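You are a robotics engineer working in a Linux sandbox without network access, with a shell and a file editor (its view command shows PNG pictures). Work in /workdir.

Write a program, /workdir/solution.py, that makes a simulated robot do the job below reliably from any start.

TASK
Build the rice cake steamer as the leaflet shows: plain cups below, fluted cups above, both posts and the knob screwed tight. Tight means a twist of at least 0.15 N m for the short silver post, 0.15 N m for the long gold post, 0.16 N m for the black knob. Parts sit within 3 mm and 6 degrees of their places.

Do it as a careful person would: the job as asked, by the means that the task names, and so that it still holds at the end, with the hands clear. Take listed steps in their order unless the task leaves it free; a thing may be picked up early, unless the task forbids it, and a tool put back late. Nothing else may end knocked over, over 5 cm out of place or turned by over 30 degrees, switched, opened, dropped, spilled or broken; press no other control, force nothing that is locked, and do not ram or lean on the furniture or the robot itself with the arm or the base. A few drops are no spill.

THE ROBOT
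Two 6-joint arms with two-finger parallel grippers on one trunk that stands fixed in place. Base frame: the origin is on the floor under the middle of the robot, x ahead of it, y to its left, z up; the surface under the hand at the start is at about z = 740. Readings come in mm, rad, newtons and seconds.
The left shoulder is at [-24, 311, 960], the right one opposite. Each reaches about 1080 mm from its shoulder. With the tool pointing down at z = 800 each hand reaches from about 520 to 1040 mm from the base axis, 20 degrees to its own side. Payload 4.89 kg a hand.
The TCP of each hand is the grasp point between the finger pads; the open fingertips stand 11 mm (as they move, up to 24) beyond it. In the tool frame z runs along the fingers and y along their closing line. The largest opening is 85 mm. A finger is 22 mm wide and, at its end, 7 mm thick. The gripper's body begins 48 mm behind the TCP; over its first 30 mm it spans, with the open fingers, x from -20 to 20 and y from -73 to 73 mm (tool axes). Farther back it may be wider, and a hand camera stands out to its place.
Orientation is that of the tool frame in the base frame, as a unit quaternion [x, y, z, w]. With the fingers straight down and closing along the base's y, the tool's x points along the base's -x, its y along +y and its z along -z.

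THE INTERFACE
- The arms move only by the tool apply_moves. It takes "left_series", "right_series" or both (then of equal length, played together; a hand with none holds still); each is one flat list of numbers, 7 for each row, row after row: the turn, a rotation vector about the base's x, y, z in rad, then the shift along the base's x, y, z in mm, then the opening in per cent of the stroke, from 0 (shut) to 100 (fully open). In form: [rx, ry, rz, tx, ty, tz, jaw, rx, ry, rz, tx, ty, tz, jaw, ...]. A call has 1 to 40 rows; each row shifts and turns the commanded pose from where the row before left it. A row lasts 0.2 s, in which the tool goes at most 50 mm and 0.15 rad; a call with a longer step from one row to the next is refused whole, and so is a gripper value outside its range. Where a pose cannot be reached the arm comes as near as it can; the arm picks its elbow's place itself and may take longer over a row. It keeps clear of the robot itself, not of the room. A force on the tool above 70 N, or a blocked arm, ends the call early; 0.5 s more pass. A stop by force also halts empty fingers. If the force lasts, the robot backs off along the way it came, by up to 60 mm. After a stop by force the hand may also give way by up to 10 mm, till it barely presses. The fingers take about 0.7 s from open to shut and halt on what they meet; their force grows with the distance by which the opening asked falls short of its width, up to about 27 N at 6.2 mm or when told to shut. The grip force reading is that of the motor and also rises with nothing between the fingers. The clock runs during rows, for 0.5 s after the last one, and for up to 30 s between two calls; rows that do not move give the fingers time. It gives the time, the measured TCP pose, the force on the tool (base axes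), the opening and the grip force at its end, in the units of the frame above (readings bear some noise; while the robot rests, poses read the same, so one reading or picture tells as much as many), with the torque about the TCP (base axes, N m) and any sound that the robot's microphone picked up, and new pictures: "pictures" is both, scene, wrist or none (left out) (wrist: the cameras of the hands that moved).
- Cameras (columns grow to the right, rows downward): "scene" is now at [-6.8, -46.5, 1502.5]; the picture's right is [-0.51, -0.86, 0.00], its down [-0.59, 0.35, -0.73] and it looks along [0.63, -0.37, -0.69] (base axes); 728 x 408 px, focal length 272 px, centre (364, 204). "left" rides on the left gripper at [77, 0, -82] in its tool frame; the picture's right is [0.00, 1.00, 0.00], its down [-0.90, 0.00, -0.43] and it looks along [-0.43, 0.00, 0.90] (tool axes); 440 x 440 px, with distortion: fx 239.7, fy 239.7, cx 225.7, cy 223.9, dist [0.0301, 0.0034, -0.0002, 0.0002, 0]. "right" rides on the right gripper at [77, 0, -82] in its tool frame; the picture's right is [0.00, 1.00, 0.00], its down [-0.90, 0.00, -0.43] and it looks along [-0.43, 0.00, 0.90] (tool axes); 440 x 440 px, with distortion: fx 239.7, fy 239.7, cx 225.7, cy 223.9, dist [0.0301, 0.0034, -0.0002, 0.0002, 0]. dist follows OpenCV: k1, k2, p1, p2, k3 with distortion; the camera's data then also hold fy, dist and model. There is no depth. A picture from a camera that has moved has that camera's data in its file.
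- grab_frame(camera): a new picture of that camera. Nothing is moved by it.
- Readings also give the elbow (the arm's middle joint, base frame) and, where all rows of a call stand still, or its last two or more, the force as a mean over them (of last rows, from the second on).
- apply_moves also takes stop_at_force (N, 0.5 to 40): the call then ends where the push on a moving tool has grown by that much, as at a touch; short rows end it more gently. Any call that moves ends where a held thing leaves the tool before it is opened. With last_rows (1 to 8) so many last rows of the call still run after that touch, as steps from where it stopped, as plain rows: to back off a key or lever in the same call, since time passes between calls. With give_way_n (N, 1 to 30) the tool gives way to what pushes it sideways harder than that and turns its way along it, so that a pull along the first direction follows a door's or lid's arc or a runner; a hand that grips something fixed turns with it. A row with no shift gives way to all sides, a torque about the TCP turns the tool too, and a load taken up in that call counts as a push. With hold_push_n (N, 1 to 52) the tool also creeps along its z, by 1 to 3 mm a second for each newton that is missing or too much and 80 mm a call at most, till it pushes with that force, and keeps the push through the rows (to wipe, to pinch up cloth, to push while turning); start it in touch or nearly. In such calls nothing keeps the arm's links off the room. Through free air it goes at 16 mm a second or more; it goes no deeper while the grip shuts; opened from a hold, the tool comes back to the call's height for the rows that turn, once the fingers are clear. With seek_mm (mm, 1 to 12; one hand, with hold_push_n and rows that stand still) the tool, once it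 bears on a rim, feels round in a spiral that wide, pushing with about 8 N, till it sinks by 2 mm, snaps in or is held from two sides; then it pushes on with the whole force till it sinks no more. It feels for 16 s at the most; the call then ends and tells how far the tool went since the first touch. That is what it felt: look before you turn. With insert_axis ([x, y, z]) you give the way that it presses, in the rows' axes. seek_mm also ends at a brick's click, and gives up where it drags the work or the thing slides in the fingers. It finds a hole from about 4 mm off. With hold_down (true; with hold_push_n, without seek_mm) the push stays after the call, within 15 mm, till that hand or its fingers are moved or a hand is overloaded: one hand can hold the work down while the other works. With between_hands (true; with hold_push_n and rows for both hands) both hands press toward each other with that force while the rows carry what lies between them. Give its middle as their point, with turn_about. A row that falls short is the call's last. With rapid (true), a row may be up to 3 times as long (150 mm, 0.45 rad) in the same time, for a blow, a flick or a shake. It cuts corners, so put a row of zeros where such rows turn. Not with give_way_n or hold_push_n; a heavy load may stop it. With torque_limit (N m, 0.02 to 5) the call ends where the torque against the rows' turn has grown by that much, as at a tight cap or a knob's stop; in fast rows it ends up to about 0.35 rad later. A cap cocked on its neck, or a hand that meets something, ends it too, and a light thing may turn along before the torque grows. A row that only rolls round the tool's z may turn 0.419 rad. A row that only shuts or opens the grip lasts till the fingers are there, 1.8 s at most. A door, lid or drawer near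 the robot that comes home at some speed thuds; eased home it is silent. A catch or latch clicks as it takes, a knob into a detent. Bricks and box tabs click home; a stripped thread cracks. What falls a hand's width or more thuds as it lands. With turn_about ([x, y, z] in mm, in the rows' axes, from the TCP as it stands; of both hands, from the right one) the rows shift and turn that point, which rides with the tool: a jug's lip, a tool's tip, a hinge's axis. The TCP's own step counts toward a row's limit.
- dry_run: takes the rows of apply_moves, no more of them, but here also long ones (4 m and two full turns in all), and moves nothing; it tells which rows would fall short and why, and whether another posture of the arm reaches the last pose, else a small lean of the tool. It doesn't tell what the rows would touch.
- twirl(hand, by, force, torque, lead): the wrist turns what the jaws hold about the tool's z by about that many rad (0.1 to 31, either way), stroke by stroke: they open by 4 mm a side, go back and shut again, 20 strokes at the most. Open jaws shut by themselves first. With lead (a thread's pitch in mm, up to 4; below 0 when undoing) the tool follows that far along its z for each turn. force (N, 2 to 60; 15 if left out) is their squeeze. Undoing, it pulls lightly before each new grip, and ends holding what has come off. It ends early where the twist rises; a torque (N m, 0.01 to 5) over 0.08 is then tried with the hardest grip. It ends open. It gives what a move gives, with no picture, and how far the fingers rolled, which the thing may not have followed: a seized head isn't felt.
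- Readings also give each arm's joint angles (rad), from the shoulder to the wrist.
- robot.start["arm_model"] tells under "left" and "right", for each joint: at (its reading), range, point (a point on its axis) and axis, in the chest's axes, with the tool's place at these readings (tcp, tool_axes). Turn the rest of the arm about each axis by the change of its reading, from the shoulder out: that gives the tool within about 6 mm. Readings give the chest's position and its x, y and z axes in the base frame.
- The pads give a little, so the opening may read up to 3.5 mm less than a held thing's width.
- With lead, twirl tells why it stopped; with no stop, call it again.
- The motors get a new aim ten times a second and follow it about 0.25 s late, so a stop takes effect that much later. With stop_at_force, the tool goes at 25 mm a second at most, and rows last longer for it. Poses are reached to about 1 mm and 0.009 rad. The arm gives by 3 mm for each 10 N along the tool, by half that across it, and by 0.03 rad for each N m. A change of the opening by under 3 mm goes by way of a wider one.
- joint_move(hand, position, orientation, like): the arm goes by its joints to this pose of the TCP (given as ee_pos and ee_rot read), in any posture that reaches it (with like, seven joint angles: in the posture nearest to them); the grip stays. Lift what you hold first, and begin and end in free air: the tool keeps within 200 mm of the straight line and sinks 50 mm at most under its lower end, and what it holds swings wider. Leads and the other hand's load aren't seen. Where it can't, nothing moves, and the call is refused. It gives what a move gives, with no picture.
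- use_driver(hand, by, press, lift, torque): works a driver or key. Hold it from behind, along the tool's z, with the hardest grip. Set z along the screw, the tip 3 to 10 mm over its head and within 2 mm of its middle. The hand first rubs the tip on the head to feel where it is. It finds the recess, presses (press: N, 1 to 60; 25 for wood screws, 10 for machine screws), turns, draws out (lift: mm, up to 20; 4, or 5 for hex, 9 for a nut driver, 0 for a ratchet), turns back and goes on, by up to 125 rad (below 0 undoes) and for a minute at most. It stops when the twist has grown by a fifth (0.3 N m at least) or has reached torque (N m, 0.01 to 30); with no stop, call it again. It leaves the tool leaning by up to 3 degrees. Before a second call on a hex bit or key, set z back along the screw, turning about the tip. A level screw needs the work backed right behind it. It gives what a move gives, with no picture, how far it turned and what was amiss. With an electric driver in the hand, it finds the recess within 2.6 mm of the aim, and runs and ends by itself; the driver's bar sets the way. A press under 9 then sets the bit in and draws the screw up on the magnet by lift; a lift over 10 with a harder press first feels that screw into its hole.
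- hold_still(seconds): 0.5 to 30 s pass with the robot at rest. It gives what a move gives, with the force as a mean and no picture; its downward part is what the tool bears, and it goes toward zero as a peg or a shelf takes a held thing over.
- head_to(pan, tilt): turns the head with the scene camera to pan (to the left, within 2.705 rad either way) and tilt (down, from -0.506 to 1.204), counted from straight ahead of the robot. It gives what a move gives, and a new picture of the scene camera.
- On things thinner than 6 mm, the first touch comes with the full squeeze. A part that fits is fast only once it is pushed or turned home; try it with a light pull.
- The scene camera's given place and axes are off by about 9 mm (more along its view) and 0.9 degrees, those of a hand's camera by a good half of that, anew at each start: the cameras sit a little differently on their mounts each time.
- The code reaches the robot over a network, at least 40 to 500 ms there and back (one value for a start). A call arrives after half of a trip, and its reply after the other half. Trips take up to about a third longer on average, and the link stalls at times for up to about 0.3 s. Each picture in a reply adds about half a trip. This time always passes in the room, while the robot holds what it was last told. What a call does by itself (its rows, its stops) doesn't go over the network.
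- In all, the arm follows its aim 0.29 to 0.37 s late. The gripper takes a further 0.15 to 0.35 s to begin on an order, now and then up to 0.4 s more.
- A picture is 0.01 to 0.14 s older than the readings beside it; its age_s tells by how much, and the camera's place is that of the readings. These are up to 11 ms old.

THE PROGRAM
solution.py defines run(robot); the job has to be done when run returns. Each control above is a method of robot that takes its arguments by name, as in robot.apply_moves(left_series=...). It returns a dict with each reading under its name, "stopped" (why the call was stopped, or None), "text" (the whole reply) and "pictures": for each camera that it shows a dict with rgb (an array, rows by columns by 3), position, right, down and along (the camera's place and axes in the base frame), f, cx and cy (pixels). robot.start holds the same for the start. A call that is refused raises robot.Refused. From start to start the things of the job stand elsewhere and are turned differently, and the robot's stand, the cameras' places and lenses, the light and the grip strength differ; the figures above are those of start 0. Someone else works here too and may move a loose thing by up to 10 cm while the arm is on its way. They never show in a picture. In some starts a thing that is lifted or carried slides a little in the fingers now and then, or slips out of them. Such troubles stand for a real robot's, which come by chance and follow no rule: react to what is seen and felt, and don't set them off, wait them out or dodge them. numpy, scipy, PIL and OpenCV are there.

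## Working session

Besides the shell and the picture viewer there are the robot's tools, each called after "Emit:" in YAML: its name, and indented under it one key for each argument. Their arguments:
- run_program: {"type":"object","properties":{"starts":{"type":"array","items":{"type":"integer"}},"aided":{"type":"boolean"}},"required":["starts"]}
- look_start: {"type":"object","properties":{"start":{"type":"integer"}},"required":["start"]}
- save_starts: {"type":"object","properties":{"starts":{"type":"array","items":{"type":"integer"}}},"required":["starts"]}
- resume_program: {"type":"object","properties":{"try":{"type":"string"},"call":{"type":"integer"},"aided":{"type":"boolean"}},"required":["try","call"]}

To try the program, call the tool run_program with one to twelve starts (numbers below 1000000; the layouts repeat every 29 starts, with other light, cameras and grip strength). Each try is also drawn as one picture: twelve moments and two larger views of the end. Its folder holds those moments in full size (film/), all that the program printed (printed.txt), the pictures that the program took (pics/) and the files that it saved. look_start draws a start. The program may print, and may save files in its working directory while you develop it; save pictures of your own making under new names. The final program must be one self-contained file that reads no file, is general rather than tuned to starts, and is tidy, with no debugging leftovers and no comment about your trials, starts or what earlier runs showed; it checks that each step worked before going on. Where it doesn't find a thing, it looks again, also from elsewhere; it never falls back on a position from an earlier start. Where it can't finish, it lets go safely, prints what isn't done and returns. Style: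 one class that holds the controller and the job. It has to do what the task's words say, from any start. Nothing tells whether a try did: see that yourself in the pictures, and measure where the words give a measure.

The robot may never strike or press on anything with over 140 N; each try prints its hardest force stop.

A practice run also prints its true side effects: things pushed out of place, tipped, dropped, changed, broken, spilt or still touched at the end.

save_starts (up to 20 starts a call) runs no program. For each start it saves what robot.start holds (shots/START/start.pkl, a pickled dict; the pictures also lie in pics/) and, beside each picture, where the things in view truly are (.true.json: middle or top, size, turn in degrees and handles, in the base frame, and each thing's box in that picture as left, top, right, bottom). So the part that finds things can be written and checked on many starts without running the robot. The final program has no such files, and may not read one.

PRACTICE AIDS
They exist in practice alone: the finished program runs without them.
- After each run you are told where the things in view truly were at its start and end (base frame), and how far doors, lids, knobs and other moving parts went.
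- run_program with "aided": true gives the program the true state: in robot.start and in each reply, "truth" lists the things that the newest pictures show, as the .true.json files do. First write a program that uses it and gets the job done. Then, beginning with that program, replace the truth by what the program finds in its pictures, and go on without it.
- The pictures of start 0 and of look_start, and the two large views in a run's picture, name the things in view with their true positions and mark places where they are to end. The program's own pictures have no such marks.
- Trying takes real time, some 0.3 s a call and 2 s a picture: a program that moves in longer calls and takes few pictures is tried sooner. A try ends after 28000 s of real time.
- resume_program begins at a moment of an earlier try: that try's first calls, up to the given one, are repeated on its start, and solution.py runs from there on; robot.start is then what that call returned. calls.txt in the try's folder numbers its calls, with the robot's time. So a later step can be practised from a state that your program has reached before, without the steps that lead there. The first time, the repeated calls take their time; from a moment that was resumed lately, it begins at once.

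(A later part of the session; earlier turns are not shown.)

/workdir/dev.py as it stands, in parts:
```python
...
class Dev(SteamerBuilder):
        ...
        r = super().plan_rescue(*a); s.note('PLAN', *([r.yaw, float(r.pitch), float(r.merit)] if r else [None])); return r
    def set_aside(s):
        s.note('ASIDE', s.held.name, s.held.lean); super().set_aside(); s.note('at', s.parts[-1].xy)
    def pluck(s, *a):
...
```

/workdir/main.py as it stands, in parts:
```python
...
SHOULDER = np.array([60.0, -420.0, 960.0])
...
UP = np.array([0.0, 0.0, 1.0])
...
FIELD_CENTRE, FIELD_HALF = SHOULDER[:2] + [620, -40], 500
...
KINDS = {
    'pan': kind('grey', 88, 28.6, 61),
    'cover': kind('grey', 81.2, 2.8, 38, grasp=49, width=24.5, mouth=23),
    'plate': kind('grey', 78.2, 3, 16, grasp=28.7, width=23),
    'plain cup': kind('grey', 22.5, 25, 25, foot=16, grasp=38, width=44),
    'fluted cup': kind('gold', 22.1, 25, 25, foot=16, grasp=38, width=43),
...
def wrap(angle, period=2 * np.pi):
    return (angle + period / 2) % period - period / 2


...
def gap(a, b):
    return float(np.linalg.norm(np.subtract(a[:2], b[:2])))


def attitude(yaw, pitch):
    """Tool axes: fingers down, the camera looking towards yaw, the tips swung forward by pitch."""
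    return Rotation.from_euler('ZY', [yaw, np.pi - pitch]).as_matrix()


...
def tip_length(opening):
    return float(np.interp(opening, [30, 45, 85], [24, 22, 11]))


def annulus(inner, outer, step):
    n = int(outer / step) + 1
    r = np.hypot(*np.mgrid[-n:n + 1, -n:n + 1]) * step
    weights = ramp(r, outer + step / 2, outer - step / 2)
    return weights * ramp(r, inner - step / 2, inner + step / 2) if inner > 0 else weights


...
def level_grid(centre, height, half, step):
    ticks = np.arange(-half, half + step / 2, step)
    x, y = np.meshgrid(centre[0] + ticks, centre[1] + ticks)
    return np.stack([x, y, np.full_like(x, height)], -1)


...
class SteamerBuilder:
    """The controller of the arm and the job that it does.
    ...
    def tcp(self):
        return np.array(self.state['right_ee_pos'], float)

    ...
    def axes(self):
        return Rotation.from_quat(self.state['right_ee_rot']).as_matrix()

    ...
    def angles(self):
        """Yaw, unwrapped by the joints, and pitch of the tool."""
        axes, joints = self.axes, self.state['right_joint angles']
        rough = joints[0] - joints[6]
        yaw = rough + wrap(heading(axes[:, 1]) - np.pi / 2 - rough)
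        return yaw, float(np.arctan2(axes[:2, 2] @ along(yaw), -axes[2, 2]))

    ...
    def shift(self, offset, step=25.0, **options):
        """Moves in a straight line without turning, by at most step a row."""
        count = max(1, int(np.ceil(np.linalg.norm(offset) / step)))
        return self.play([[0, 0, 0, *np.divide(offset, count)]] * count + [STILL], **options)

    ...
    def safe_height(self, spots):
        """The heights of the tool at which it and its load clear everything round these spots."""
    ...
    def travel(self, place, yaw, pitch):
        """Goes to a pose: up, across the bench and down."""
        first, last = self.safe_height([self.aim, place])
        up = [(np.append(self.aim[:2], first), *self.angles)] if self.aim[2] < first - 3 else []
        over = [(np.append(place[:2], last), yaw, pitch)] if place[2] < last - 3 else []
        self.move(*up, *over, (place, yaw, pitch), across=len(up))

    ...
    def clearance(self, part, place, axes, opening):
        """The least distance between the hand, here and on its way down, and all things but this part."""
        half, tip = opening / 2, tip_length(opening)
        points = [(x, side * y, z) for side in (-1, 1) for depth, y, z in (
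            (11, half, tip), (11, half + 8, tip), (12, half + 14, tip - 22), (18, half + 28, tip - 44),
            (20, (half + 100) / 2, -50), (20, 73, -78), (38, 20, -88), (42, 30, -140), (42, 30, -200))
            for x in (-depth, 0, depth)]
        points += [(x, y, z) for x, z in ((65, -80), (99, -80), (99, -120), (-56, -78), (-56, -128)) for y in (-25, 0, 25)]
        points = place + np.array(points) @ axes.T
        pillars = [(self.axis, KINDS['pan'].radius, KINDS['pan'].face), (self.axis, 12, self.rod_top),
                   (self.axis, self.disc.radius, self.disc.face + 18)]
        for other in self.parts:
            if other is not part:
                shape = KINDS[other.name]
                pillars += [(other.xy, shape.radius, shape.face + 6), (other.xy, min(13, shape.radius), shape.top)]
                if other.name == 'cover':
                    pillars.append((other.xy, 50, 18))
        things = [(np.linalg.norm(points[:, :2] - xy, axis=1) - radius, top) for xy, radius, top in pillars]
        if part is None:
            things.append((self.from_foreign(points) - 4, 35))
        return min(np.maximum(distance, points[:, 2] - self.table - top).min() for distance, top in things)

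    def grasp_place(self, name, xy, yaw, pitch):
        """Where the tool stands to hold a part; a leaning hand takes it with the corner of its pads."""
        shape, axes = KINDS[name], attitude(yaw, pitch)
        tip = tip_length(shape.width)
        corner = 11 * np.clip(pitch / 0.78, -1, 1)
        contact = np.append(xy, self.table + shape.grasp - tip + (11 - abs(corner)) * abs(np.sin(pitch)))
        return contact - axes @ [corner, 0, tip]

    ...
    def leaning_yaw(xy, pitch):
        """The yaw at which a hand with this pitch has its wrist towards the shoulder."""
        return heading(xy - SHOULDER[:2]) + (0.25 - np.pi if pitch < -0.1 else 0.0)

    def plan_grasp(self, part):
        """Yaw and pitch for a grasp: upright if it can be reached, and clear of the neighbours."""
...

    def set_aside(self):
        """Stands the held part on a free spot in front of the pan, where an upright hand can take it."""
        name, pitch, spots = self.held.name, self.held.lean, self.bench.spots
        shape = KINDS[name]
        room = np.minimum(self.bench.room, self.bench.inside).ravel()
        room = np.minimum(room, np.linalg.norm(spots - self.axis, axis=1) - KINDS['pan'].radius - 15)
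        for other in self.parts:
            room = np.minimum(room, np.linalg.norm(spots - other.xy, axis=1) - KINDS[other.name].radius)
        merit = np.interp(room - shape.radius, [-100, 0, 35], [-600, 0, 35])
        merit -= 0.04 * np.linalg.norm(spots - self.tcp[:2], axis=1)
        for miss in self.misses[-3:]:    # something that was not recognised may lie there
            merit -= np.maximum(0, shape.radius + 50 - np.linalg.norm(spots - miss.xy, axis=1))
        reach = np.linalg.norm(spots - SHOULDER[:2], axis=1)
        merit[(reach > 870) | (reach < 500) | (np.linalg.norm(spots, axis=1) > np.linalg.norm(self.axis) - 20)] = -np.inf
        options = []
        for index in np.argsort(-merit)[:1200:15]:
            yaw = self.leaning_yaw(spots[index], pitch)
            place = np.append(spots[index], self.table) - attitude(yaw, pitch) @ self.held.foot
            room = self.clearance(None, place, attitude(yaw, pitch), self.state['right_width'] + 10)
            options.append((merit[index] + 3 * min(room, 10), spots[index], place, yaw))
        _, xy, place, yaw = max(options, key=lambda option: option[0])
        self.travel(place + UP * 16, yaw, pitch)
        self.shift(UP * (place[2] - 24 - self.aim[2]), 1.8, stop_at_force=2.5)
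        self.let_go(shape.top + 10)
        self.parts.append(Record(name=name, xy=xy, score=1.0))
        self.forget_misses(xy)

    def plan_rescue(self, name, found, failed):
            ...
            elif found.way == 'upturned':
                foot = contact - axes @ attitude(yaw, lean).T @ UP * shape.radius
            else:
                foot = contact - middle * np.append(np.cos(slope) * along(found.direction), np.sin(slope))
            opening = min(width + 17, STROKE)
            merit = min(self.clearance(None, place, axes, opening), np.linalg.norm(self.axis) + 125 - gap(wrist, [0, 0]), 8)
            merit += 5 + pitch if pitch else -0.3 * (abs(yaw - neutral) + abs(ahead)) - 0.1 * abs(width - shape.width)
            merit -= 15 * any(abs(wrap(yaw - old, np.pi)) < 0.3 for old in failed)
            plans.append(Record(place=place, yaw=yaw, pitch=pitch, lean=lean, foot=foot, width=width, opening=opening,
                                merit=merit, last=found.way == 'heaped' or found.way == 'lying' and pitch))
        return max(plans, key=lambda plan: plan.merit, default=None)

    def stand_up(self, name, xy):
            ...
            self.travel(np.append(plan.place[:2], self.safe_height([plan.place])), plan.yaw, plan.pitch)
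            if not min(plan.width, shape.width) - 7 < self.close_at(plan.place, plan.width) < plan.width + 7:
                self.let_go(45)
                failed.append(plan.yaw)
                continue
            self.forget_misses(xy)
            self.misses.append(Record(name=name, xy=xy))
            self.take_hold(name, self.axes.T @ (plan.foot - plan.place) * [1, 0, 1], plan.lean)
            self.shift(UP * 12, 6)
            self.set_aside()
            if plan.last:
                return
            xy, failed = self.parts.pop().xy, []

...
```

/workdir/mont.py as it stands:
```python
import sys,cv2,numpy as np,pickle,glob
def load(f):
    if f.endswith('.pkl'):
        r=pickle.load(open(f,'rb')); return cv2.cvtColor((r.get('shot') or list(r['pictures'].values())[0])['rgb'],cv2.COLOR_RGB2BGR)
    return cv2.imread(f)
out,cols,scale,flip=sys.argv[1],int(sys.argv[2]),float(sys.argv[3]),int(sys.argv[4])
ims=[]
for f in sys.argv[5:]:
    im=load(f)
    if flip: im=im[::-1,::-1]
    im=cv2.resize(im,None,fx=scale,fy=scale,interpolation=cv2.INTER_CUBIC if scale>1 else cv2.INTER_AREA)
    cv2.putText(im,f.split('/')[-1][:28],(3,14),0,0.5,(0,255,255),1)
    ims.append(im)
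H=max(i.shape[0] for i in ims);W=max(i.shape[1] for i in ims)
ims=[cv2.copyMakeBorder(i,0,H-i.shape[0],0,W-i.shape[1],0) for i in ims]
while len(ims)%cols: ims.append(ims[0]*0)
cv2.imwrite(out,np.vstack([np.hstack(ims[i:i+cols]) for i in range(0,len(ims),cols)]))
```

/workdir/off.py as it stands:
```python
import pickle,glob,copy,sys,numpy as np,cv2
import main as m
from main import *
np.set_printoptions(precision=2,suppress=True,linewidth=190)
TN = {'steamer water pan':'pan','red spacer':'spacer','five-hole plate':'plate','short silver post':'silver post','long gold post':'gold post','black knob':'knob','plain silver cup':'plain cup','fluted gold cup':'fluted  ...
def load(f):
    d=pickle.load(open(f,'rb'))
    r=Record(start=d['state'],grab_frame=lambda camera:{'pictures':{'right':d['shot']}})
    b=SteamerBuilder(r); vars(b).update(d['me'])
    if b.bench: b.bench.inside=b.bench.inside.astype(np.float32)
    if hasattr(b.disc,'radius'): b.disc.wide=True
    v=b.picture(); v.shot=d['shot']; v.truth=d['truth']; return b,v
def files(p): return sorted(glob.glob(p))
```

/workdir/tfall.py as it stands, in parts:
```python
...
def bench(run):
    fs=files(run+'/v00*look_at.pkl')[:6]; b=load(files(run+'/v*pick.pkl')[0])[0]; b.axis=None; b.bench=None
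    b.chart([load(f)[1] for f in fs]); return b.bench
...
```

```bash
cd /workdir && python - <<'E'
from off import *
b,v=load('runs/027_start9/v0259_withdraw.pkl')
print([(p.name,*map(int,p.xy),round(float(p.score),2)) for p in b.parts]); print(b.misses, b.held, b.angles)
print([(TN.get(t['name'],t['name']),t['centre']) for t in v.truth])
spots=level_grid(FIELD_CENTRE, b.table, FIELD_HALF, 4)[...,:2].reshape(-1,2)
b.bench.spots=spots; b.bench.room=b.bench.room.astype(np.float32)
self=b
name, pitch = self.held.name, self.held.lean
shape = KINDS[name]
room = np.minimum(self.bench.room, self.bench.inside).ravel()
room = np.minimum(room, np.linalg.norm(spots - self.axis, axis=1) - KINDS['pan'].radius - 15)
for other in self.parts:
    room = np.minimum(room, np.linalg.norm(spots - other.xy, axis=1) - KINDS[other.name].radius)
merit = np.interp(room - shape.radius, [-100, 0, 35], [-600, 0, 35])
merit -= 0.04 * np.linalg.norm(spots - self.tcp[:2], axis=1)
for miss in self.misses[-3:]:
    merit -= np.maximum(0, shape.radius + 50 - np.linalg.norm(spots - miss.xy, axis=1))
reach = np.linalg.norm(spots - SHOULDER[:2], axis=1)
merit[(reach > 870) | (reach < 500) | (np.linalg.norm(spots, axis=1) > np.linalg.norm(self.axis) - 20)] = -np.inf
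o=[]
for index in np.argsort(-merit)[:1200:15]:
    yaw = self.leaning_yaw(spots[index], pitch)
    place = np.append(spots[index], self.table) - attitude(yaw, pitch) @ self.held.foot
    r = self.clearance(None, place, attitude(yaw, pitch), self.state['right_width'] + 10)
    o.append((round(merit[index]+3*min(r,10)),round(merit[index]),round(r),*spots[index].astype(int).tolist()))
print(sorted(o)[::-1][:14])
E
python mont.py k.png 2 1.3 0 runs/027_start9/v0259_withdraw.pkl runs/027_start9/v0241_look_at.pkl
```

```text
[('plate', 890, -372, 0.96), ('cover', 608, -646, 0.96), ('plate', 818, -180, 0.95), ('plain cup', 424, -520, 0.97), ('plain cup', 466, -430, 0.97), ('plain cup', 406, -654, 0.97), ('plain cup', 464, -592, 0.96), ('fluted cup', 622, -296, 0.95), ('fluted cup', 612, -446, 0.94), ('fluted cup', 538, -538, 0.94), ('silver post', 656, -362, 0.93), ('fluted cup', 498, -724, 0.92), ('plain cup', 564, -384, 0.92), ('knob', 520, -468, 0.9), ('gold post', 732, -326, 0.89), ('fluted cup', 332, -736, 0.75)]
[namespace(name='spacer', xy=array([ 784.8, -306.6])), namespace(name='spacer', xy=array([ 691.5, -268.6])), namespace(name='spacer', xy=array([ 662.9, -389.1])), namespace(name='spacer', xy=array([ 600.1, -509.8]))] namespace(name='spacer', foot=array([-11.64,   0.  ,  29.46]), lean=-0.9607963267948966, turn=0.0, width=18.8) (-2.713351627799324, -0.9313925084270087)
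[('pan', [750.0, -502.0, 770.0]), ('spacer', [776.0, -294.0, 789.0]), ('plate', [891.0, -374.0, 748.0]), ('plain cup', [564.0, -383.0, 753.0]), ('plain cup', [466.0, -430.0, 753.0]), ('plain cup', [464.0, -592.0, 753.0]), ('plain cup', [424.0, -521.0, 753.0]), ('plate', [820.0, -180.0, 748.0]), ('fluted cup', [613.0, -447.0, 753.0]), ('fluted cup', [623.0, -297.0, 753.0]), ('fluted cup', [538.0, -538.0, 753.0]), ('cover', [607.0, -647.0, 759.0]), ('silver post', [656.0, -362.0, 771.0]), ('gold post', [732.0, -327.0, 776.0]), ('knob', [519.0, -467.0, 752.0]), ('carrying handle', [1075.0, -212.0, 778.0])]
[(55, 31, 8, 784, -316), (45, 27, 6, 788, -316), (44, 23, 7, 768, -280), (41, 34, 2, 784, -300), (41, 24, 6, 776, -312), (41, 11, 12, 608, -360), (39, 9, 11, 716, -180), (38, 26, 4, 780, -332), (36, 10, 9, 704, -180), (35, 22, 4, 776, -324), (29, 10, 7, 680, -228), (24, 13, 4, 824, -292), (24, 13, 4, 820, -296), (21, 5, 5, 624, -348)]
```

View /workdir/k.png

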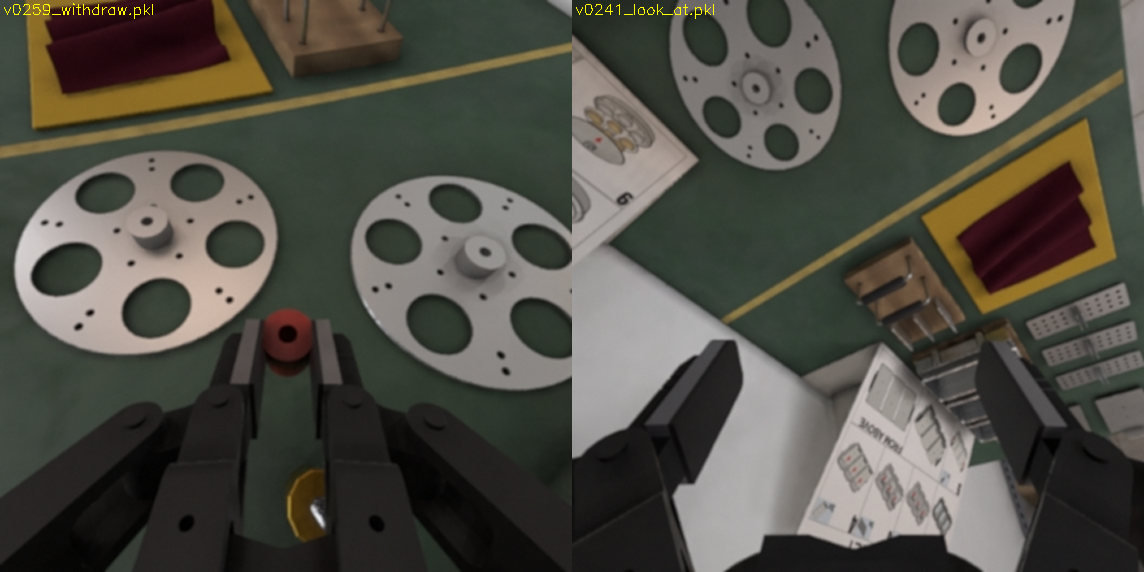

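```bash
cd /workdir && python - <<'E'
s=open('main.py').read()
def rep(a,b):
    global s
    assert s.count(a)==1,(s.count(a),a)
    s=s.replace(a,b)
a=s.index("        half, tip = opening / 2, tip_length(opening)\n        points = [(x, side * y, z)"); b=s.index("        pillars = [(self.axis, KINDS['pan'].radius")
s=s[:a]+"        points = place + hand_points(opening) @ axes.T\n"+s[b:]
rep('''def annulus(inner, outer, step):''','''def hand_points(opening):
    """Points all over the gripper and its camera, in tool axes."""
    half, tip = opening / 2, tip_length(opening)
    sections = np.array([    # z, the half width in x, the inner and outer y
        (tip, 11, half, half + 8), (tip - 22, 12, half, half + 14), (tip - 44, 18, half, half + 28),
        (-50, 20, 0, half / 2 + 50), (-78, 20, 0, 73), (-88, 38, 0, 20), (-140, 42, 0, 30), (-200, 42, 0, 30)])
    sections = np.vstack([np.linspace(a, b, int((a[0] - b[0]) / 15) + 2) for a, b in zip(sections, sections[1:])])
    gripper = [(x, side * y, z) for z, depth, inner, outer in sections for x in (-depth, 0, depth)
               for y in np.linspace(inner, outer, int((outer - inner) / 15) + 2) for side in (-1, 1)]
    fittings = [(x, y, z) for x in (-56, 65, 82, 99) for y in (-25, -12, 0, 12, 25) for z in (-80, -95, -110, -125)]
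    return np.array(gripper + fittings)


def annulus(inner, outer, step):''')
rep('''    def set_aside(self):
        """Stands the held part on a free spot in front of the pan, where an upright hand can take it."""
''','''    def set_aside(self, swing=0.0):
        """Puts the load on a free spot in front of the pan, within an upright hand's reach; swing turns it."""
''')
rep("yaw = self.leaning_yaw(spots[index], pitch)\n","yaw = self.leaning_yaw(spots[index], pitch) + swing\n")
rep("options.append((merit[index] + 3 * min(room, 10), spots[index], place, yaw))","options.append((merit[index] + np.interp(room, [-50, 3, 10], [-500, 9, 30]), spots[index], place, yaw))")
rep("""        self.travel(place + UP * 16, yaw, pitch)
""","""        self.travel(np.append(place[:2], max(self.safe_height([place])[0], place[2] + 20)), yaw, pitch)
        if self.shift(place + 16 * UP - self.aim, 4, stop_at_force=5):
            self.misses.append(Record(name=name, xy=xy))
            raise RuntimeError(f'something is in the way of the {name}')
""")
rep("""            plans.append(Record(place=place, yaw=yaw, pitch=pitch, lean=lean, foot=foot, width=width, opening=opening,
                                merit=merit, last=""","""            outward = wrap(found.direction - yaw)    # its top should come to point sideways or at the robot
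            swing = np.copysign(max(0, 1.9 - abs(outward)), outward) * (found.way == 'lying' and not pitch)
            plans.append(Record(place=place, yaw=yaw, pitch=pitch, lean=lean, foot=foot, width=width, opening=opening,
                                swing=swing, merit=merit, last=""")
rep("""            self.shift(UP * 12, 6)
            self.set_aside()
            if plan.last""","""            self.shift(UP * 12, 6)
            self.set_aside(plan.swing)
            if plan.last""")
open('main.py','w').write(s)
d=open('dev.py').read()
d=d.replace("def set_aside(s):","def set_aside(s, *a):").replace("super().set_aside();","super().set_aside(*a);")
open('dev.py','w').write(d)
E
python - <<'E'
from off import *
import main_v4, time, re
print(len(hand_points(40)))
# compare grasp plans old/new on the normal runs
for run in files('runs/023_start*')+files('runs/021_start*'):
    out=[]
    for f in files(run+'/v*_pick.pkl'):
        d=pickle.load(open(f,'rb'))
        if d['state']['right_ee_pos'][2]<835: continue
        r=Record(start=d['state']); bs=[]
        for cls in (main_v4.SteamerBuilder,SteamerBuilder):
            b=cls(r); vars(b).update(d['me']); bs.append(b)
        b=bs[1]
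        if b.axis is None or not b.parts: continue
        tip=b.tcp+b.axes[:,2]*40
        p=min(b.parts,key=lambda p:gap(p.xy,tip))
        t=time.time(); pl=[x.plan_grasp(p) for x in bs]; t=time.time()-t
        if None in pl: continue
        c=[b.clearance(p,b.grasp_place(p.name,p.xy,*q),attitude(*q),KINDS[p.name].width+16) for q in pl]
        if pl[0]!=pl[1] or c[1]<8: out.append(f'{p.name} {np.array(pl[0])}>{np.array(pl[1])} {c[0]:.0f}>{c[1]:.0f}')
    print(run[5:],round(t,2),' | '.join(out))
E
```

```text
644
023_start14 0.39 fluted cup [-1.14  0.  ]>[-1.44  0.  ] 8>15 | knob [-0.24  0.  ]>[-0.24  0.  ] 1>1
023_start15 0.4 gold post [-0.15  0.  ]>[-1.75  0.  ] 0>2 | fluted cup [0.45 0.  ]>[0.55 0.  ] 4>5
023_start16 0.43 spacer [0.06 0.  ]>[0.16 0.  ] 12>14 | silver post [0.16 0.  ]>[0.46 0.  ] 8>14 | fluted cup [-1.24  0.  ]>[-1.64  0.  ] 8>15 | fluted cup [-0.54  0.  ]>[-0.94  0.  ] 11>17
023_start17 0.39 spacer [-1.23  0.  ]>[-1.53  0.  ] 9>16 | silver post [-0.53  0.  ]>[0.07 0.  ] 11>14 | fluted cup [0.17 0.  ]>[-0.23  0.  ] 4>4 | knob [-0.33  0.  ]>[-0.33  0.  ] -0>-0
023_start18 0.3 plain cup [0.06 0.  ]>[0.16 0.  ] 12>16
023_start21 0.55 spacer [-0.24  0.  ]>[-0.14  0.  ] 11>15
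023_start22 0.45 plain cup [-0.57  0.  ]>[-0.77  0.  ] 10>15 | fluted cup [-0.57  0.  ]>[-0.97  0.  ] 11>18 | knob [-0.57  0.  ]>[-0.67  0.  ] -6>-6
023_start23 0.39 knob [-1.1  0. ]>[-1.1  0. ] 1>1
023_start24 0.3 spacer [-0.13  0.  ]>[-0.03  0.  ] 11>14 | plate [-0.53  0.  ]>[-0.53  0.  ] -12>-12
023_start25 0.27 
021_start19 0.38 plate [-0.54  0.  ]>[-0.54  0.  ] -12>-12 | fluted cup [0.56 0.  ]>[-0.44  0.  ] 4>4
021_start20 0.35 spacer [-0.55  0.  ]>[-1.25  0.  ] 10>15 | plain cup [-0.35  0.  ]>[0.15 0.  ] 6>14 | fluted cup [0.15 0.  ]>[-0.35  0.  ] 4>4 | fluted cup [-1.65  0.  ]>[-1.95  0.  ] 4>6
021_start5 0.31 spacer [-1.35  0.  ]>[-1.25  0.  ] 10>12 | plain cup [-0.55  0.  ]>[-0.75  0.  ] 7>15 | gold post [-1.45  0.  ]>[-1.65  0.  ] 5>8 | fluted cup [0.25 0.  ]>[-0.15  0.  ] 4>4 | fluted cup [-0.55  0.  ]>[-0.95  0.  ] 6>14 | fluted cup [-0.95  0.  ]>[-1.05  0.  ] 13>15
021_start6 0.26 spacer [-0.56  0.  ]>[-0.66  0.  ] 13>15 | fluted cup [-0.36  0.  ]>[-0.56  0.  ] 15>15 | knob [-1.96  0.  ]>[-1.96  0.  ] 1>1
021_start7 0.23 plain cup [-0.56  0.  ]>[-0.66  0.  ] 11>16 | plain cup [-1.06  0.  ]>[-1.16  0.  ] 13>16 | fluted cup [-1.26  0.  ]>[-0.86  0.  ] 4>4
021_start9 0.24 spacer [-0.39  0.  ]>[-0.29  0.  ] 13>17 | fluted cup [-1.29  0.  ]>[0.51 0.  ] 3>4
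```

```bash
cd /workdir && python - <<'E'
from off import *
for run in ['023_start22','023_start24','023_start17','023_start15','023_start14']:
    for f in files('runs/'+run+'/v*_pick.pkl'):
        d=pickle.load(open(f,'rb'))
        if d['state']['right_ee_pos'][2]<835: continue
        b=SteamerBuilder(Record(start=d['state'])); vars(b).update(d['me'])
        if b.axis is None or not b.parts: continue
        tip=b.tcp+b.axes[:,2]*40
        p=min(b.parts,key=lambda p:gap(p.xy,tip))
        q=(b.angles[0],round(b.angles[1],1))
        c=b.clearance(p,b.grasp_place(p.name,p.xy,*q),attitude(*q),KINDS[p.name].width+16)
        if c<3: print(run,f[-14:],p.name,p.xy,round(c),'pan',round(gap(p.xy,b.axis)),[(o.name,round(gap(o.xy,p.xy)),round(float(o.score),2)) for o in b.parts if o is not p and gap(o.xy,p.xy)<110])
E
```

```text
023_start22 v0353_pick.pkl knob [ 660. -404.] -6 pan 131 [('plain cup', 11, 0.79)]
023_start24 v0040_pick.pkl plate [ 884. -154.] -12 pan 326 [('cover', 2, 0.79)]
023_start17 v0315_pick.pkl knob [ 720. -344.] -1 pan 137 [('plain cup', 13, 0.79)]
023_start15 v0227_pick.pkl gold post [ 686. -368.] 0 pan 137 [('fluted cup', 72, 0.96), ('knob', 69, 0.97), ('gold post', 44, 0.78)]
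023_start14 v0347_pick.pkl knob [ 700. -354.] 1 pan 141 [('plain cup', 6, 0.79)]
```

```bash
cd /workdir && python - <<'E'
s=open('main.py').read()
def rep(a,b):
    global s
    assert s.count(a)==1,(s.count(a),a)
    s=s.replace(a,b)
rep("""            if other is not part:
                shape = KINDS[other.name]
""","""            if part is None or gap(other.xy, part.xy) > KINDS[part.name].radius + 5:
                shape = KINDS[other.name]
""")
open('main.py','w').write(s)
E
cat main.py dev.py > solution.py && python -c "import solution"
```

```text
(no output)
```

Emit:
run_program:
  starts: [0,1,3,10,12,21,27,8]
  aided: true

```text
start 0: the program ran to its end; ended at 770 s after 436 calls; force stops 0; side effects: none; picture: runs/028_start0/film.png
truly, at the start (base frame, mm): steamer water pan middle [783.0, -477.0, 770.0], turned -135.0 degrees; red spacer middle [653.0, -255.0, 752.0], turned 28.0 degrees; five-hole plate middle [933.0, -346.0, 748.0], turned -135.0 degrees; plain silver cup middle [589.0, -329.0, 753.0], turned -47.0 degrees; plain silver cup middle [375.0, -615.0, 753.0], turned 169.0 degrees; plain silver cup middle [483.0, -476.0, 753.0], turned -177.0 degrees; plain silver cup middle [608.0, -462.0, 753.0], turned 49.0 degrees; plain silver cup middle [421.0, -534.0, 753.0], turned 162.0 degrees; five-hole plate middle [892.0, -121.0, 748.0], turned 150.0 degrees; fluted gold cup middle [660.0, -398.0, 753.0], turned 41.0 degrees; fluted gold cup middle [545.0, -410.0, 753.0], turned 20.0 degrees; fluted gold cup middle [526.0, -544.0, 753.0], turned -140.0 degrees; fluted gold cup middle [432.0, -697.0, 753.0], turned 86.0 degrees; fluted gold cup middle [619.0, -809.0, 753.0], turned -21.0 degrees;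 cone drip cover middle [640.0, -623.0, 759.0], turned 128.0 degrees; short silver post middle [791.0, -247.0, 771.0], turned -24.0 degrees
truly, at the end (base frame, mm): steamer water pan middle [785.0, -475.0, 770.0], turned -137.0 degrees; red spacer middle [784.0, -475.0, 760.0], turned 26.0 degrees; five-hole plate middle [785.0, -475.0, 780.0], turned -146.0 degrees; plain silver cup middle [753.0, -516.0, 774.0], turned -12.0 degrees; plain silver cup middle [787.0, -423.0, 774.0], turned 121.0 degrees; plain silver cup middle [736.0, -457.0, 775.0], turned 62.0 degrees; five-hole plate middle [785.0, -475.0, 830.0], turned 144.0 degrees; fluted gold cup middle [785.0, -423.0, 825.0], turned 16.0 degrees; fluted gold cup middle [754.0, -517.0, 823.0], turned 174.0 degrees; fluted gold cup middle [735.0, -458.0, 825.0], turned -8.0 degrees; cone drip cover middle [785.0, -475.0, 879.0], turned 120.0 degrees; short silver post middle [785.0, -475.0, 819.0], turned -72.0 degrees; long gold post middle [785.0, -475.0, 874.0], turned -77.0 degrees; black knob middle [785.0, -475.0, 910.0], turned -118.0 degrees; leaflet middle [928.0, -623.0, 873.0], turned -135.0 degrees
The steamer is built.

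start 1: the program ran to its end; ended at 950 s after 430 calls; force stops 0; side effects: none; picture: runs/028_start1/film.png
truly, at the start (base frame, mm): steamer water pan middle [764.0, -483.0, 770.0], turned -145.0 degrees; red spacer middle [1055.0, -250.0, 752.0], turned -73.0 degrees; five-hole plate middle [933.0, -346.0, 748.0], turned -135.0 degrees; plain silver cup middle [603.0, -308.0, 753.0], turned -53.0 degrees; plain silver cup middle [512.0, -389.0, 753.0], turned 131.0 degrees; plain silver cup middle [361.0, -584.0, 753.0], turned -40.0 degrees; plain silver cup middle [420.0, -519.0, 753.0], turned 162.0 degrees; plain silver cup middle [410.0, -717.0, 753.0], turned -48.0 degrees; five-hole plate middle [884.0, -156.0, 748.0], turned -110.0 degrees; fluted gold cup middle [626.0, -389.0, 753.0], turned 1.0 degrees; fluted gold cup middle [576.0, -457.0, 753.0], turned 162.0 degrees; fluted gold cup middle [496.0, -559.0, 753.0], turned 162.0 degrees; fluted gold cup middle [451.0, -625.0, 753.0], turned 76.0 degrees; fluted gold cup middle [497.0, -740.0, 753.0], turned 55.0 degrees; cone drip cover middle [632.0, -637.0, 759.0], turned 137.0 degrees; short silver post middle [667.0, -292.0, 771.0], turned -29.0 degrees
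truly, at the end (base frame, mm): steamer water pan middle [759.0, -487.0, 770.0], turned -148.0 degrees; red spacer middle [759.0, -486.0, 760.0], turned -77.0 degrees; five-hole plate middle [759.0, -486.0, 830.0], turned -177.0 degrees; plain silver cup middle [711.0, -506.0, 775.0], turned 0.0 degrees; plain silver cup middle [763.0, -538.0, 775.0], turned 78.0 degrees; plain silver cup middle [726.0, -446.0, 775.0], turned -66.0 degrees; five-hole plate middle [759.0, -486.0, 780.0], turned -104.0 degrees; fluted gold cup middle [710.0, -504.0, 823.0], turned 52.0 degrees; fluted gold cup middle [726.0, -445.0, 823.0], turned 39.0 degrees; cone drip cover middle [760.0, -486.0, 879.0], turned 129.0 degrees; short silver post middle [759.0, -487.0, 819.0], turned -61.0 degrees; long gold post middle [759.0, -487.0, 874.0], turned -41.0 degrees; black knob middle [759.0, -487.0, 910.0], turned -77.0 degrees; leaflet middle [924.0, -630.0, 873.0], turned -136.0 degrees
The steamer is built.

start 3: the program ran to its end; ended at 1031 s after 464 calls; force stops 0; side effects: none; picture: runs/028_start3/film.png
truly, at the start (base frame, mm): steamer water pan middle [772.0, -481.0, 770.0], turned -144.0 degrees; red spacer middle [694.0, -376.0, 752.0], turned 13.0 degrees; five-hole plate middle [933.0, -346.0, 748.0], turned -135.0 degrees; plain silver cup middle [571.0, -365.0, 753.0], turned 121.0 degrees; plain silver cup middle [720.0, -326.0, 753.0], turned -130.0 degrees; plain silver cup middle [469.0, -467.0, 753.0], turned 24.0 degrees; plain silver cup middle [367.0, -490.0, 753.0], turned 110.0 degrees; plain silver cup middle [346.0, -600.0, 753.0], turned 75.0 degrees; five-hole plate middle [866.0, -129.0, 748.0], turned 59.0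 degrees; fluted gold cup middle [676.0, -268.0, 753.0], turned 19.0 degrees; fluted gold cup middle [609.0, -437.0, 753.0], turned 153.0 degrees; fluted gold cup middle [434.0, -714.0, 753.0], turned 12.0 degrees; fluted gold cup middle [480.0, -576.0, 753.0], turned -140.0 degrees; fluted gold cup middle [530.0, -749.0, 753.0], turned -58.0 degrees; cone drip cover middle [626.0, -633.0, 759.0], turned 135.0 degrees; short silver post middle [750.0, -218.0, 771.0], turned -72.0 degrees
truly, at the end (base frame, mm): steamer water pan middle [759.0, -474.0, 770.0], turned -152.0 degrees; red spacer middle [759.0, -475.0, 760.0], turned 56.0 degrees; five-hole plate middle [759.0, -473.0, 830.0], turned -165.0 degrees; plain silver cup middle [715.0, -501.0, 775.0], turned -134.0 degrees; plain silver cup middle [720.0, -440.0, 775.0], turned -137.0 degrees; five-hole plate middle [760.0, -474.0, 780.0], turned 49.0 degrees; fluted gold cup middle [715.0, -502.0, 825.0], turned 83.0 degrees; fluted gold cup middle [772.0, -524.0, 824.0], turned 110.0 degrees; fluted gold cup middle [718.0, -441.0, 823.0], turned -68.0 degrees; cone drip cover middle [759.0, -474.0, 879.0], turned 118.0 degrees; short silver post middle [759.0, -474.0, 819.0], turned -95.0 degrees; long gold post middle [759.0, -474.0, 874.0], turned -176.0 degrees; black knob middle [759.0, -474.0, 910.0], turned -81.0 degrees; leaflet middle [928.0, -623.0, 873.0], turned -135.0 degrees
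The steamer is built.

start 10: the program ran to its end; ended at 1056 s after 458 calls; force stops 0; side effects: none; picture: runs/028_start10/film.png
truly, at the start (base frame, mm): steamer water pan middle [805.0, -452.0, 770.0], turned -133.0 degrees; red spacer middle [850.0, -259.0, 752.0], turned -35.0 degrees; five-hole plate middle [996.0, -274.0, 748.0], turned 140.0 degrees; plain silver cup middle [578.0, -366.0, 753.0], turned 135.0 degrees; plain silver cup middle [605.0, -295.0, 753.0], turned 161.0 degrees; plain silver cup middle [467.0, -497.0, 753.0], turned 177.0 degrees; plain silver cup middle [602.0, -821.0, 753.0], turned -139.0 degrees; plain silver cup middle [404.0, -570.0, 753.0], turned 72.0 degrees; five-hole plate middle [887.0, -114.0, 748.0], turned 40.0 degrees; fluted gold cup middle [645.0, -417.0, 753.0], turned 139.0 degrees; fluted gold cup middle [684.0, -350.0, 753.0], turned 160.0 degrees; fluted gold cup middle [540.0, -534.0, 753.0], turned -47.0 degrees; fluted gold cup middle [519.0, -701.0, 753.0], turned -133.0 degrees; fluted gold cup middle [588.0, -472.0, 753.0], turned 138.0 degrees; cone drip cover middle [635.0, -634.0, 759.0], turned 139.0 degrees; short silver post middle [747.0, -224.0, 771.0], turned -72.0 degrees
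truly, at the end (base frame, mm): steamer water pan middle [812.0, -451.0, 770.0], turned -131.0 degrees; red spacer middle [811.0, -450.0, 760.0], turned -34.0 degrees; five-hole plate middle [812.0, -450.0, 830.0], turned 110.0 degrees; plain silver cup middle [812.0, -503.0, 775.0], turned 133.0 degrees; plain silver cup middle [762.0, -468.0, 775.0], turned -152.0 degrees; plain silver cup middle [780.0, -410.0, 775.0], turned -163.0 degrees; five-hole plate middle [811.0, -451.0, 780.0], turned 37.0 degrees; fluted gold cup middle [814.0, -502.0, 825.0], turned 80.0 degrees; fluted gold cup middle [763.0, -468.0, 825.0], turned 158.0 degrees; fluted gold cup middle [781.0, -409.0, 825.0], turned -157.0 degrees; fluted gold cup middle [842.0, -407.0, 823.0], turned 146.0 degrees; cone drip cover middle [811.0, -451.0, 879.0], turned 129.0 degrees; short silver post middle [812.0, -451.0, 819.0], turned -91.0 degrees; long gold post middle [812.0, -451.0, 874.0], turned -80.0 degrees; black knob middle [812.0, -451.0, 910.0], turned -167.0 degrees; leaflet middle [928.0, -623.0, 873.0], turned -135.0 degrees
Setback: the fluted cup has shifted in the fingers.
The steamer is built.

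start 12: the program ran to its end; ended at 767 s after 422 calls; force stops 0; side effects: none; picture: runs/028_start12/film.png
truly, at the start (base frame, mm): steamer water pan middle [731.0, -521.0, 770.0], turned -134.0 degrees; red spacer middle [549.0, -423.0, 752.0], turned -172.0 degrees; five-hole plate middle [898.0, -382.0, 748.0], turned -135.0 degrees; plain silver cup middle [687.0, -266.0, 753.0], turned 142.0 degrees; plain silver cup middle [469.0, -454.0, 753.0], turned 139.0 degrees; plain silver cup middle [383.0, -564.0, 753.0], turned -129.0 degrees; plain silver cup middle [324.0, -707.0, 753.0], turned -8.0 degrees; plain silver cup middle [285.0, -636.0, 753.0], turned 47.0 degrees; five-hole plate middle [849.0, -191.0, 748.0], turned -110.0 degrees; fluted gold cup middle [641.0, -423.0, 753.0], turned 137.0 degrees; fluted gold cup middle [569.0, -489.0, 753.0], turned 156.0 degrees; fluted gold cup middle [506.0, -554.0, 753.0], turned 158.0 degrees; fluted gold cup middle [449.0, -620.0, 753.0], turned 167.0 degrees; fluted gold cup middle [402.0, -767.0, 753.0], turned -162.0 degrees; cone drip cover middle [579.0, -683.0, 759.0], turned 132.0 degrees; short silver post middle [746.0, -312.0, 771.0], turned 155.0 degrees
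truly, at the end (base frame, mm): steamer water pan middle [734.0, -519.0, 770.0], turned -140.0 degrees; red spacer middle [734.0, -519.0, 760.0], turned -99.0 degrees; five-hole plate middle [734.0, -518.0, 830.0], turned -117.0 degrees; plain silver cup middle [682.0, -527.0, 773.0], turned -171.0 degrees; plain silver cup middle [709.0, -473.0, 773.0], turned -33.0 degrees; five-hole plate middle [733.0, -519.0, 780.0], turned -117.0 degrees; fluted gold cup middle [682.0, -526.0, 823.0], turned 158.0 degrees; fluted gold cup middle [711.0, -472.0, 824.0], turned 171.0 degrees; cone drip cover middle [734.0, -519.0, 879.0], turned 120.0 degrees; short silver post middle [734.0, -519.0, 819.0], turned 131.0 degrees; long gold post middle [734.0, -519.0, 874.0], turned -168.0 degrees; black knob middle [734.0, -519.0, 910.0], turned 20.0 degrees; leaflet middle [902.0, -653.0, 873.0], turned -135.0 degrees
truly, parts that move: mailer left inner wall turns from 90 (shut) to 0 (open) degrees: -0 at the start, -0 to -0 on the way, -0 at the end
The steamer is built.

start 21: the program ran to its end; ended at 959 s after 504 calls; force stops 0; side effects: none; picture: runs/028_start21/film.png
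truly, at the start (base frame, mm): steamer water pan middle [776.0, -461.0, 770.0], turned -132.0 degrees; red spacer middle [528.0, -431.0, 752.0], turned -53.0 degrees; five-hole plate middle [946.0, -330.0, 748.0], turned -136.0 degrees; plain silver cup middle [606.0, -343.0, 753.0], turned 25.0 degrees; plain silver cup middle [636.0, -265.0, 753.0], turned 20.0 degrees; plain silver cup middle [472.0, -456.0, 753.0], turned 152.0 degrees; plain silver cup middle [466.0, -578.0, 753.0], turned 147.0 degrees; plain silver cup middle [338.0, -606.0, 753.0], turned 83.0 degrees; five-hole plate middle [873.0, -105.0, 748.0], turned -33.0 degrees; fluted gold cup middle [818.0, -287.0, 753.0], turned 122.0 degrees; fluted gold cup middle [587.0, -469.0, 753.0], turned -61.0 degrees; fluted gold cup middle [421.0, -738.0, 753.0], turned -170.0 degrees; fluted gold cup middle [542.0, -523.0, 753.0], turned -137.0 degrees; fluted gold cup middle [511.0, -772.0, 753.0], turned 142.0 degrees; cone drip cover middle [621.0, -637.0, 759.0], turned 135.0 degrees; short silver post middle [793.0, -224.0, 771.0], turned 42.0 degrees
truly, at the end (base frame, mm): steamer water pan middle [782.0, -458.0, 770.0], turned -133.0 degrees; five-hole plate middle [783.0, -459.0, 830.0], turned -112.0 degrees; plain silver cup middle [733.0, -476.0, 773.0], turned 80.0 degrees; plain silver cup middle [750.0, -418.0, 775.0], turned 29.0 degrees; five-hole plate middle [782.0, -459.0, 780.0], turned -34.0 degrees; fluted gold cup middle [732.0, -471.0, 823.0], turned 164.0 degrees; fluted gold cup middle [755.0, -414.0, 825.0], turned 115.0 degrees; cone drip cover middle [783.0, -458.0, 879.0], turned 126.0 degrees; long gold post middle [782.0, -458.0, 874.0], turned -154.0 degrees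; black knob middle [782.0, -458.0, 910.0], turned -96.0 degrees; leaflet middle [942.0, -611.0, 873.0], turned -135.0 degrees
truly, parts that move: mailer left inner wall turns from 90 (shut) to 0 (open) degrees: -0 at the start, -0 to -0 on the way, -0 at the end
Setback: the plain cup has shifted in the fingers.
Setback: the plate slipped out of the fingers.
Setback: the plate has shifted in the fingers.
Setback: the cover slipped out of the fingers.
The steamer is built.

start 27: the program ran to its end; ended at 860 s after 402 calls; force stops 0; side effects: none; picture: runs/028_start27/film.png
truly, at the start (base frame, mm): steamer water pan middle [773.0, -469.0, 770.0], turned -134.0 degrees; red spacer middle [699.0, -310.0, 752.0], turned -109.0 degrees; five-hole plate middle [933.0, -346.0, 748.0], turned -135.0 degrees; plain silver cup middle [575.0, -353.0, 753.0], turned 50.0 degrees; plain silver cup middle [530.0, -410.0, 753.0], turned 147.0 degrees; plain silver cup middle [488.0, -480.0, 753.0], turned 137.0 degrees; plain silver cup middle [412.0, -518.0, 753.0], turned 24.0 degrees; plain silver cup middle [360.0, -685.0, 753.0], turned -4.0 degrees; five-hole plate middle [837.0, -174.0, 748.0], turned 141.0 degrees; fluted gold cup middle [654.0, -378.0, 753.0], turned 46.0 degrees; fluted gold cup middle [584.0, -491.0, 753.0], turned -12.0 degrees; fluted gold cup middle [476.0, -562.0, 753.0], turned 136.0 degrees; fluted gold cup middle [425.0, -631.0, 753.0], turned 131.0 degrees; fluted gold cup middle [489.0, -727.0, 753.0], turned 34.0 degrees; cone drip cover middle [626.0, -633.0, 759.0], turned 135.0 degrees; short silver post middle [736.0, -280.0, 771.0], turned 46.0 degrees
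truly, at the end (base frame, mm): steamer water pan middle [773.0, -468.0, 770.0], turned -137.0 degrees; five-hole plate middle [773.0, -468.0, 830.0], turned -152.0 degrees; plain silver cup middle [725.0, -446.0, 774.0], turned 30.0 degrees; plain silver cup middle [737.0, -506.0, 773.0], turned -163.0 degrees; plain silver cup middle [798.0, -513.0, 775.0], turned 109.0 degrees; plain silver cup middle [778.0, -416.0, 773.0], turned -67.0 degrees; five-hole plate middle [772.0, -468.0, 780.0], turned 137.0 degrees; fluted gold cup middle [726.0, -445.0, 825.0], turned 52.0 degrees; fluted gold cup middle [737.0, -505.0, 825.0], turned 65.0 degrees; cone drip cover middle [773.0, -468.0, 879.0], turned 128.0 degrees; short silver post middle [773.0, -468.0, 819.0], turned 28.0 degrees; black knob middle [773.0, -468.0, 910.0], turned -74.0 degrees; leaflet middle [928.0, -623.0, 873.0], turned -135.0 degrees
The steamer is built.

start 8: the program ran to its end; ended at 1103 s after 519 calls; force stops 0; side effects: none; picture: runs/028_start8/film.png
truly, at the start (base frame, mm): steamer water pan middle [772.0, -472.0, 770.0], turned -141.0 degrees; red spacer middle [677.0, -371.0, 752.0], turned 67.0 degrees; five-hole plate middle [933.0, -346.0, 748.0], turned -135.0 degrees; plain silver cup middle [737.0, -279.0, 753.0], turned -41.0 degrees; plain silver cup middle [572.0, -371.0, 753.0], turned -178.0 degrees; plain silver cup middle [451.0, -742.0, 753.0], turned 69.0 degrees; plain silver cup middle [419.0, -525.0, 753.0], turned 174.0 degrees; plain silver cup middle [366.0, -578.0, 753.0], turned -173.0 degrees; five-hole plate middle [884.0, -156.0, 748.0], turned -110.0 degrees; fluted gold cup middle [608.0, -444.0, 753.0], turned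 134.0 degrees; fluted gold cup middle [466.0, -462.0, 753.0], turned 164.0 degrees; fluted gold cup middle [525.0, -520.0, 753.0], turned 159.0 degrees; fluted gold cup middle [434.0, -618.0, 753.0], turned 66.0 degrees; fluted gold cup middle [347.0, -669.0, 753.0], turned -19.0 degrees; cone drip cover middle [634.0, -616.0, 759.0], turned 138.0 degrees; short silver post middle [679.0, -254.0, 771.0], turned 56.0 degrees
truly, at the end (base frame, mm): steamer water pan middle [770.0, -477.0, 770.0], turned -147.0 degrees; red spacer middle [770.0, -477.0, 760.0], turned 62.0 degrees; five-hole plate middle [770.0, -476.0, 830.0], turned -178.0 degrees; plain silver cup middle [721.0, -496.0, 775.0], turned 12.0 degrees; plain silver cup middle [772.0, -529.0, 775.0], turned 170.0 degrees; plain silver cup middle [738.0, -437.0, 775.0], turned 51.0 degrees; five-hole plate middle [770.0, -477.0, 780.0], turned -105.0 degrees; fluted gold cup middle [721.0, -494.0, 823.0], turned -100.0 degrees; fluted gold cup middle [799.0, -434.0, 825.0], turned 72.0 degrees; fluted gold cup middle [738.0, -435.0, 825.0], turned 145.0 degrees; cone drip cover middle [769.0, -477.0, 879.0], turned 116.0 degrees; short silver post middle [770.0, -477.0, 819.0], turned 102.0 degrees; long gold post middle [770.0, -477.0, 874.0], turned -78.0 degrees; black knob middle [770.0, -477.0, 910.0], turned -92.0 degrees; leaflet middle [928.0, -623.0, 873.0], turned -135.0 degrees
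Setback: the silver post has shifted in the fingers.
Setback: the fluted cup has shifted in the fingers.
The steamer is built.
```

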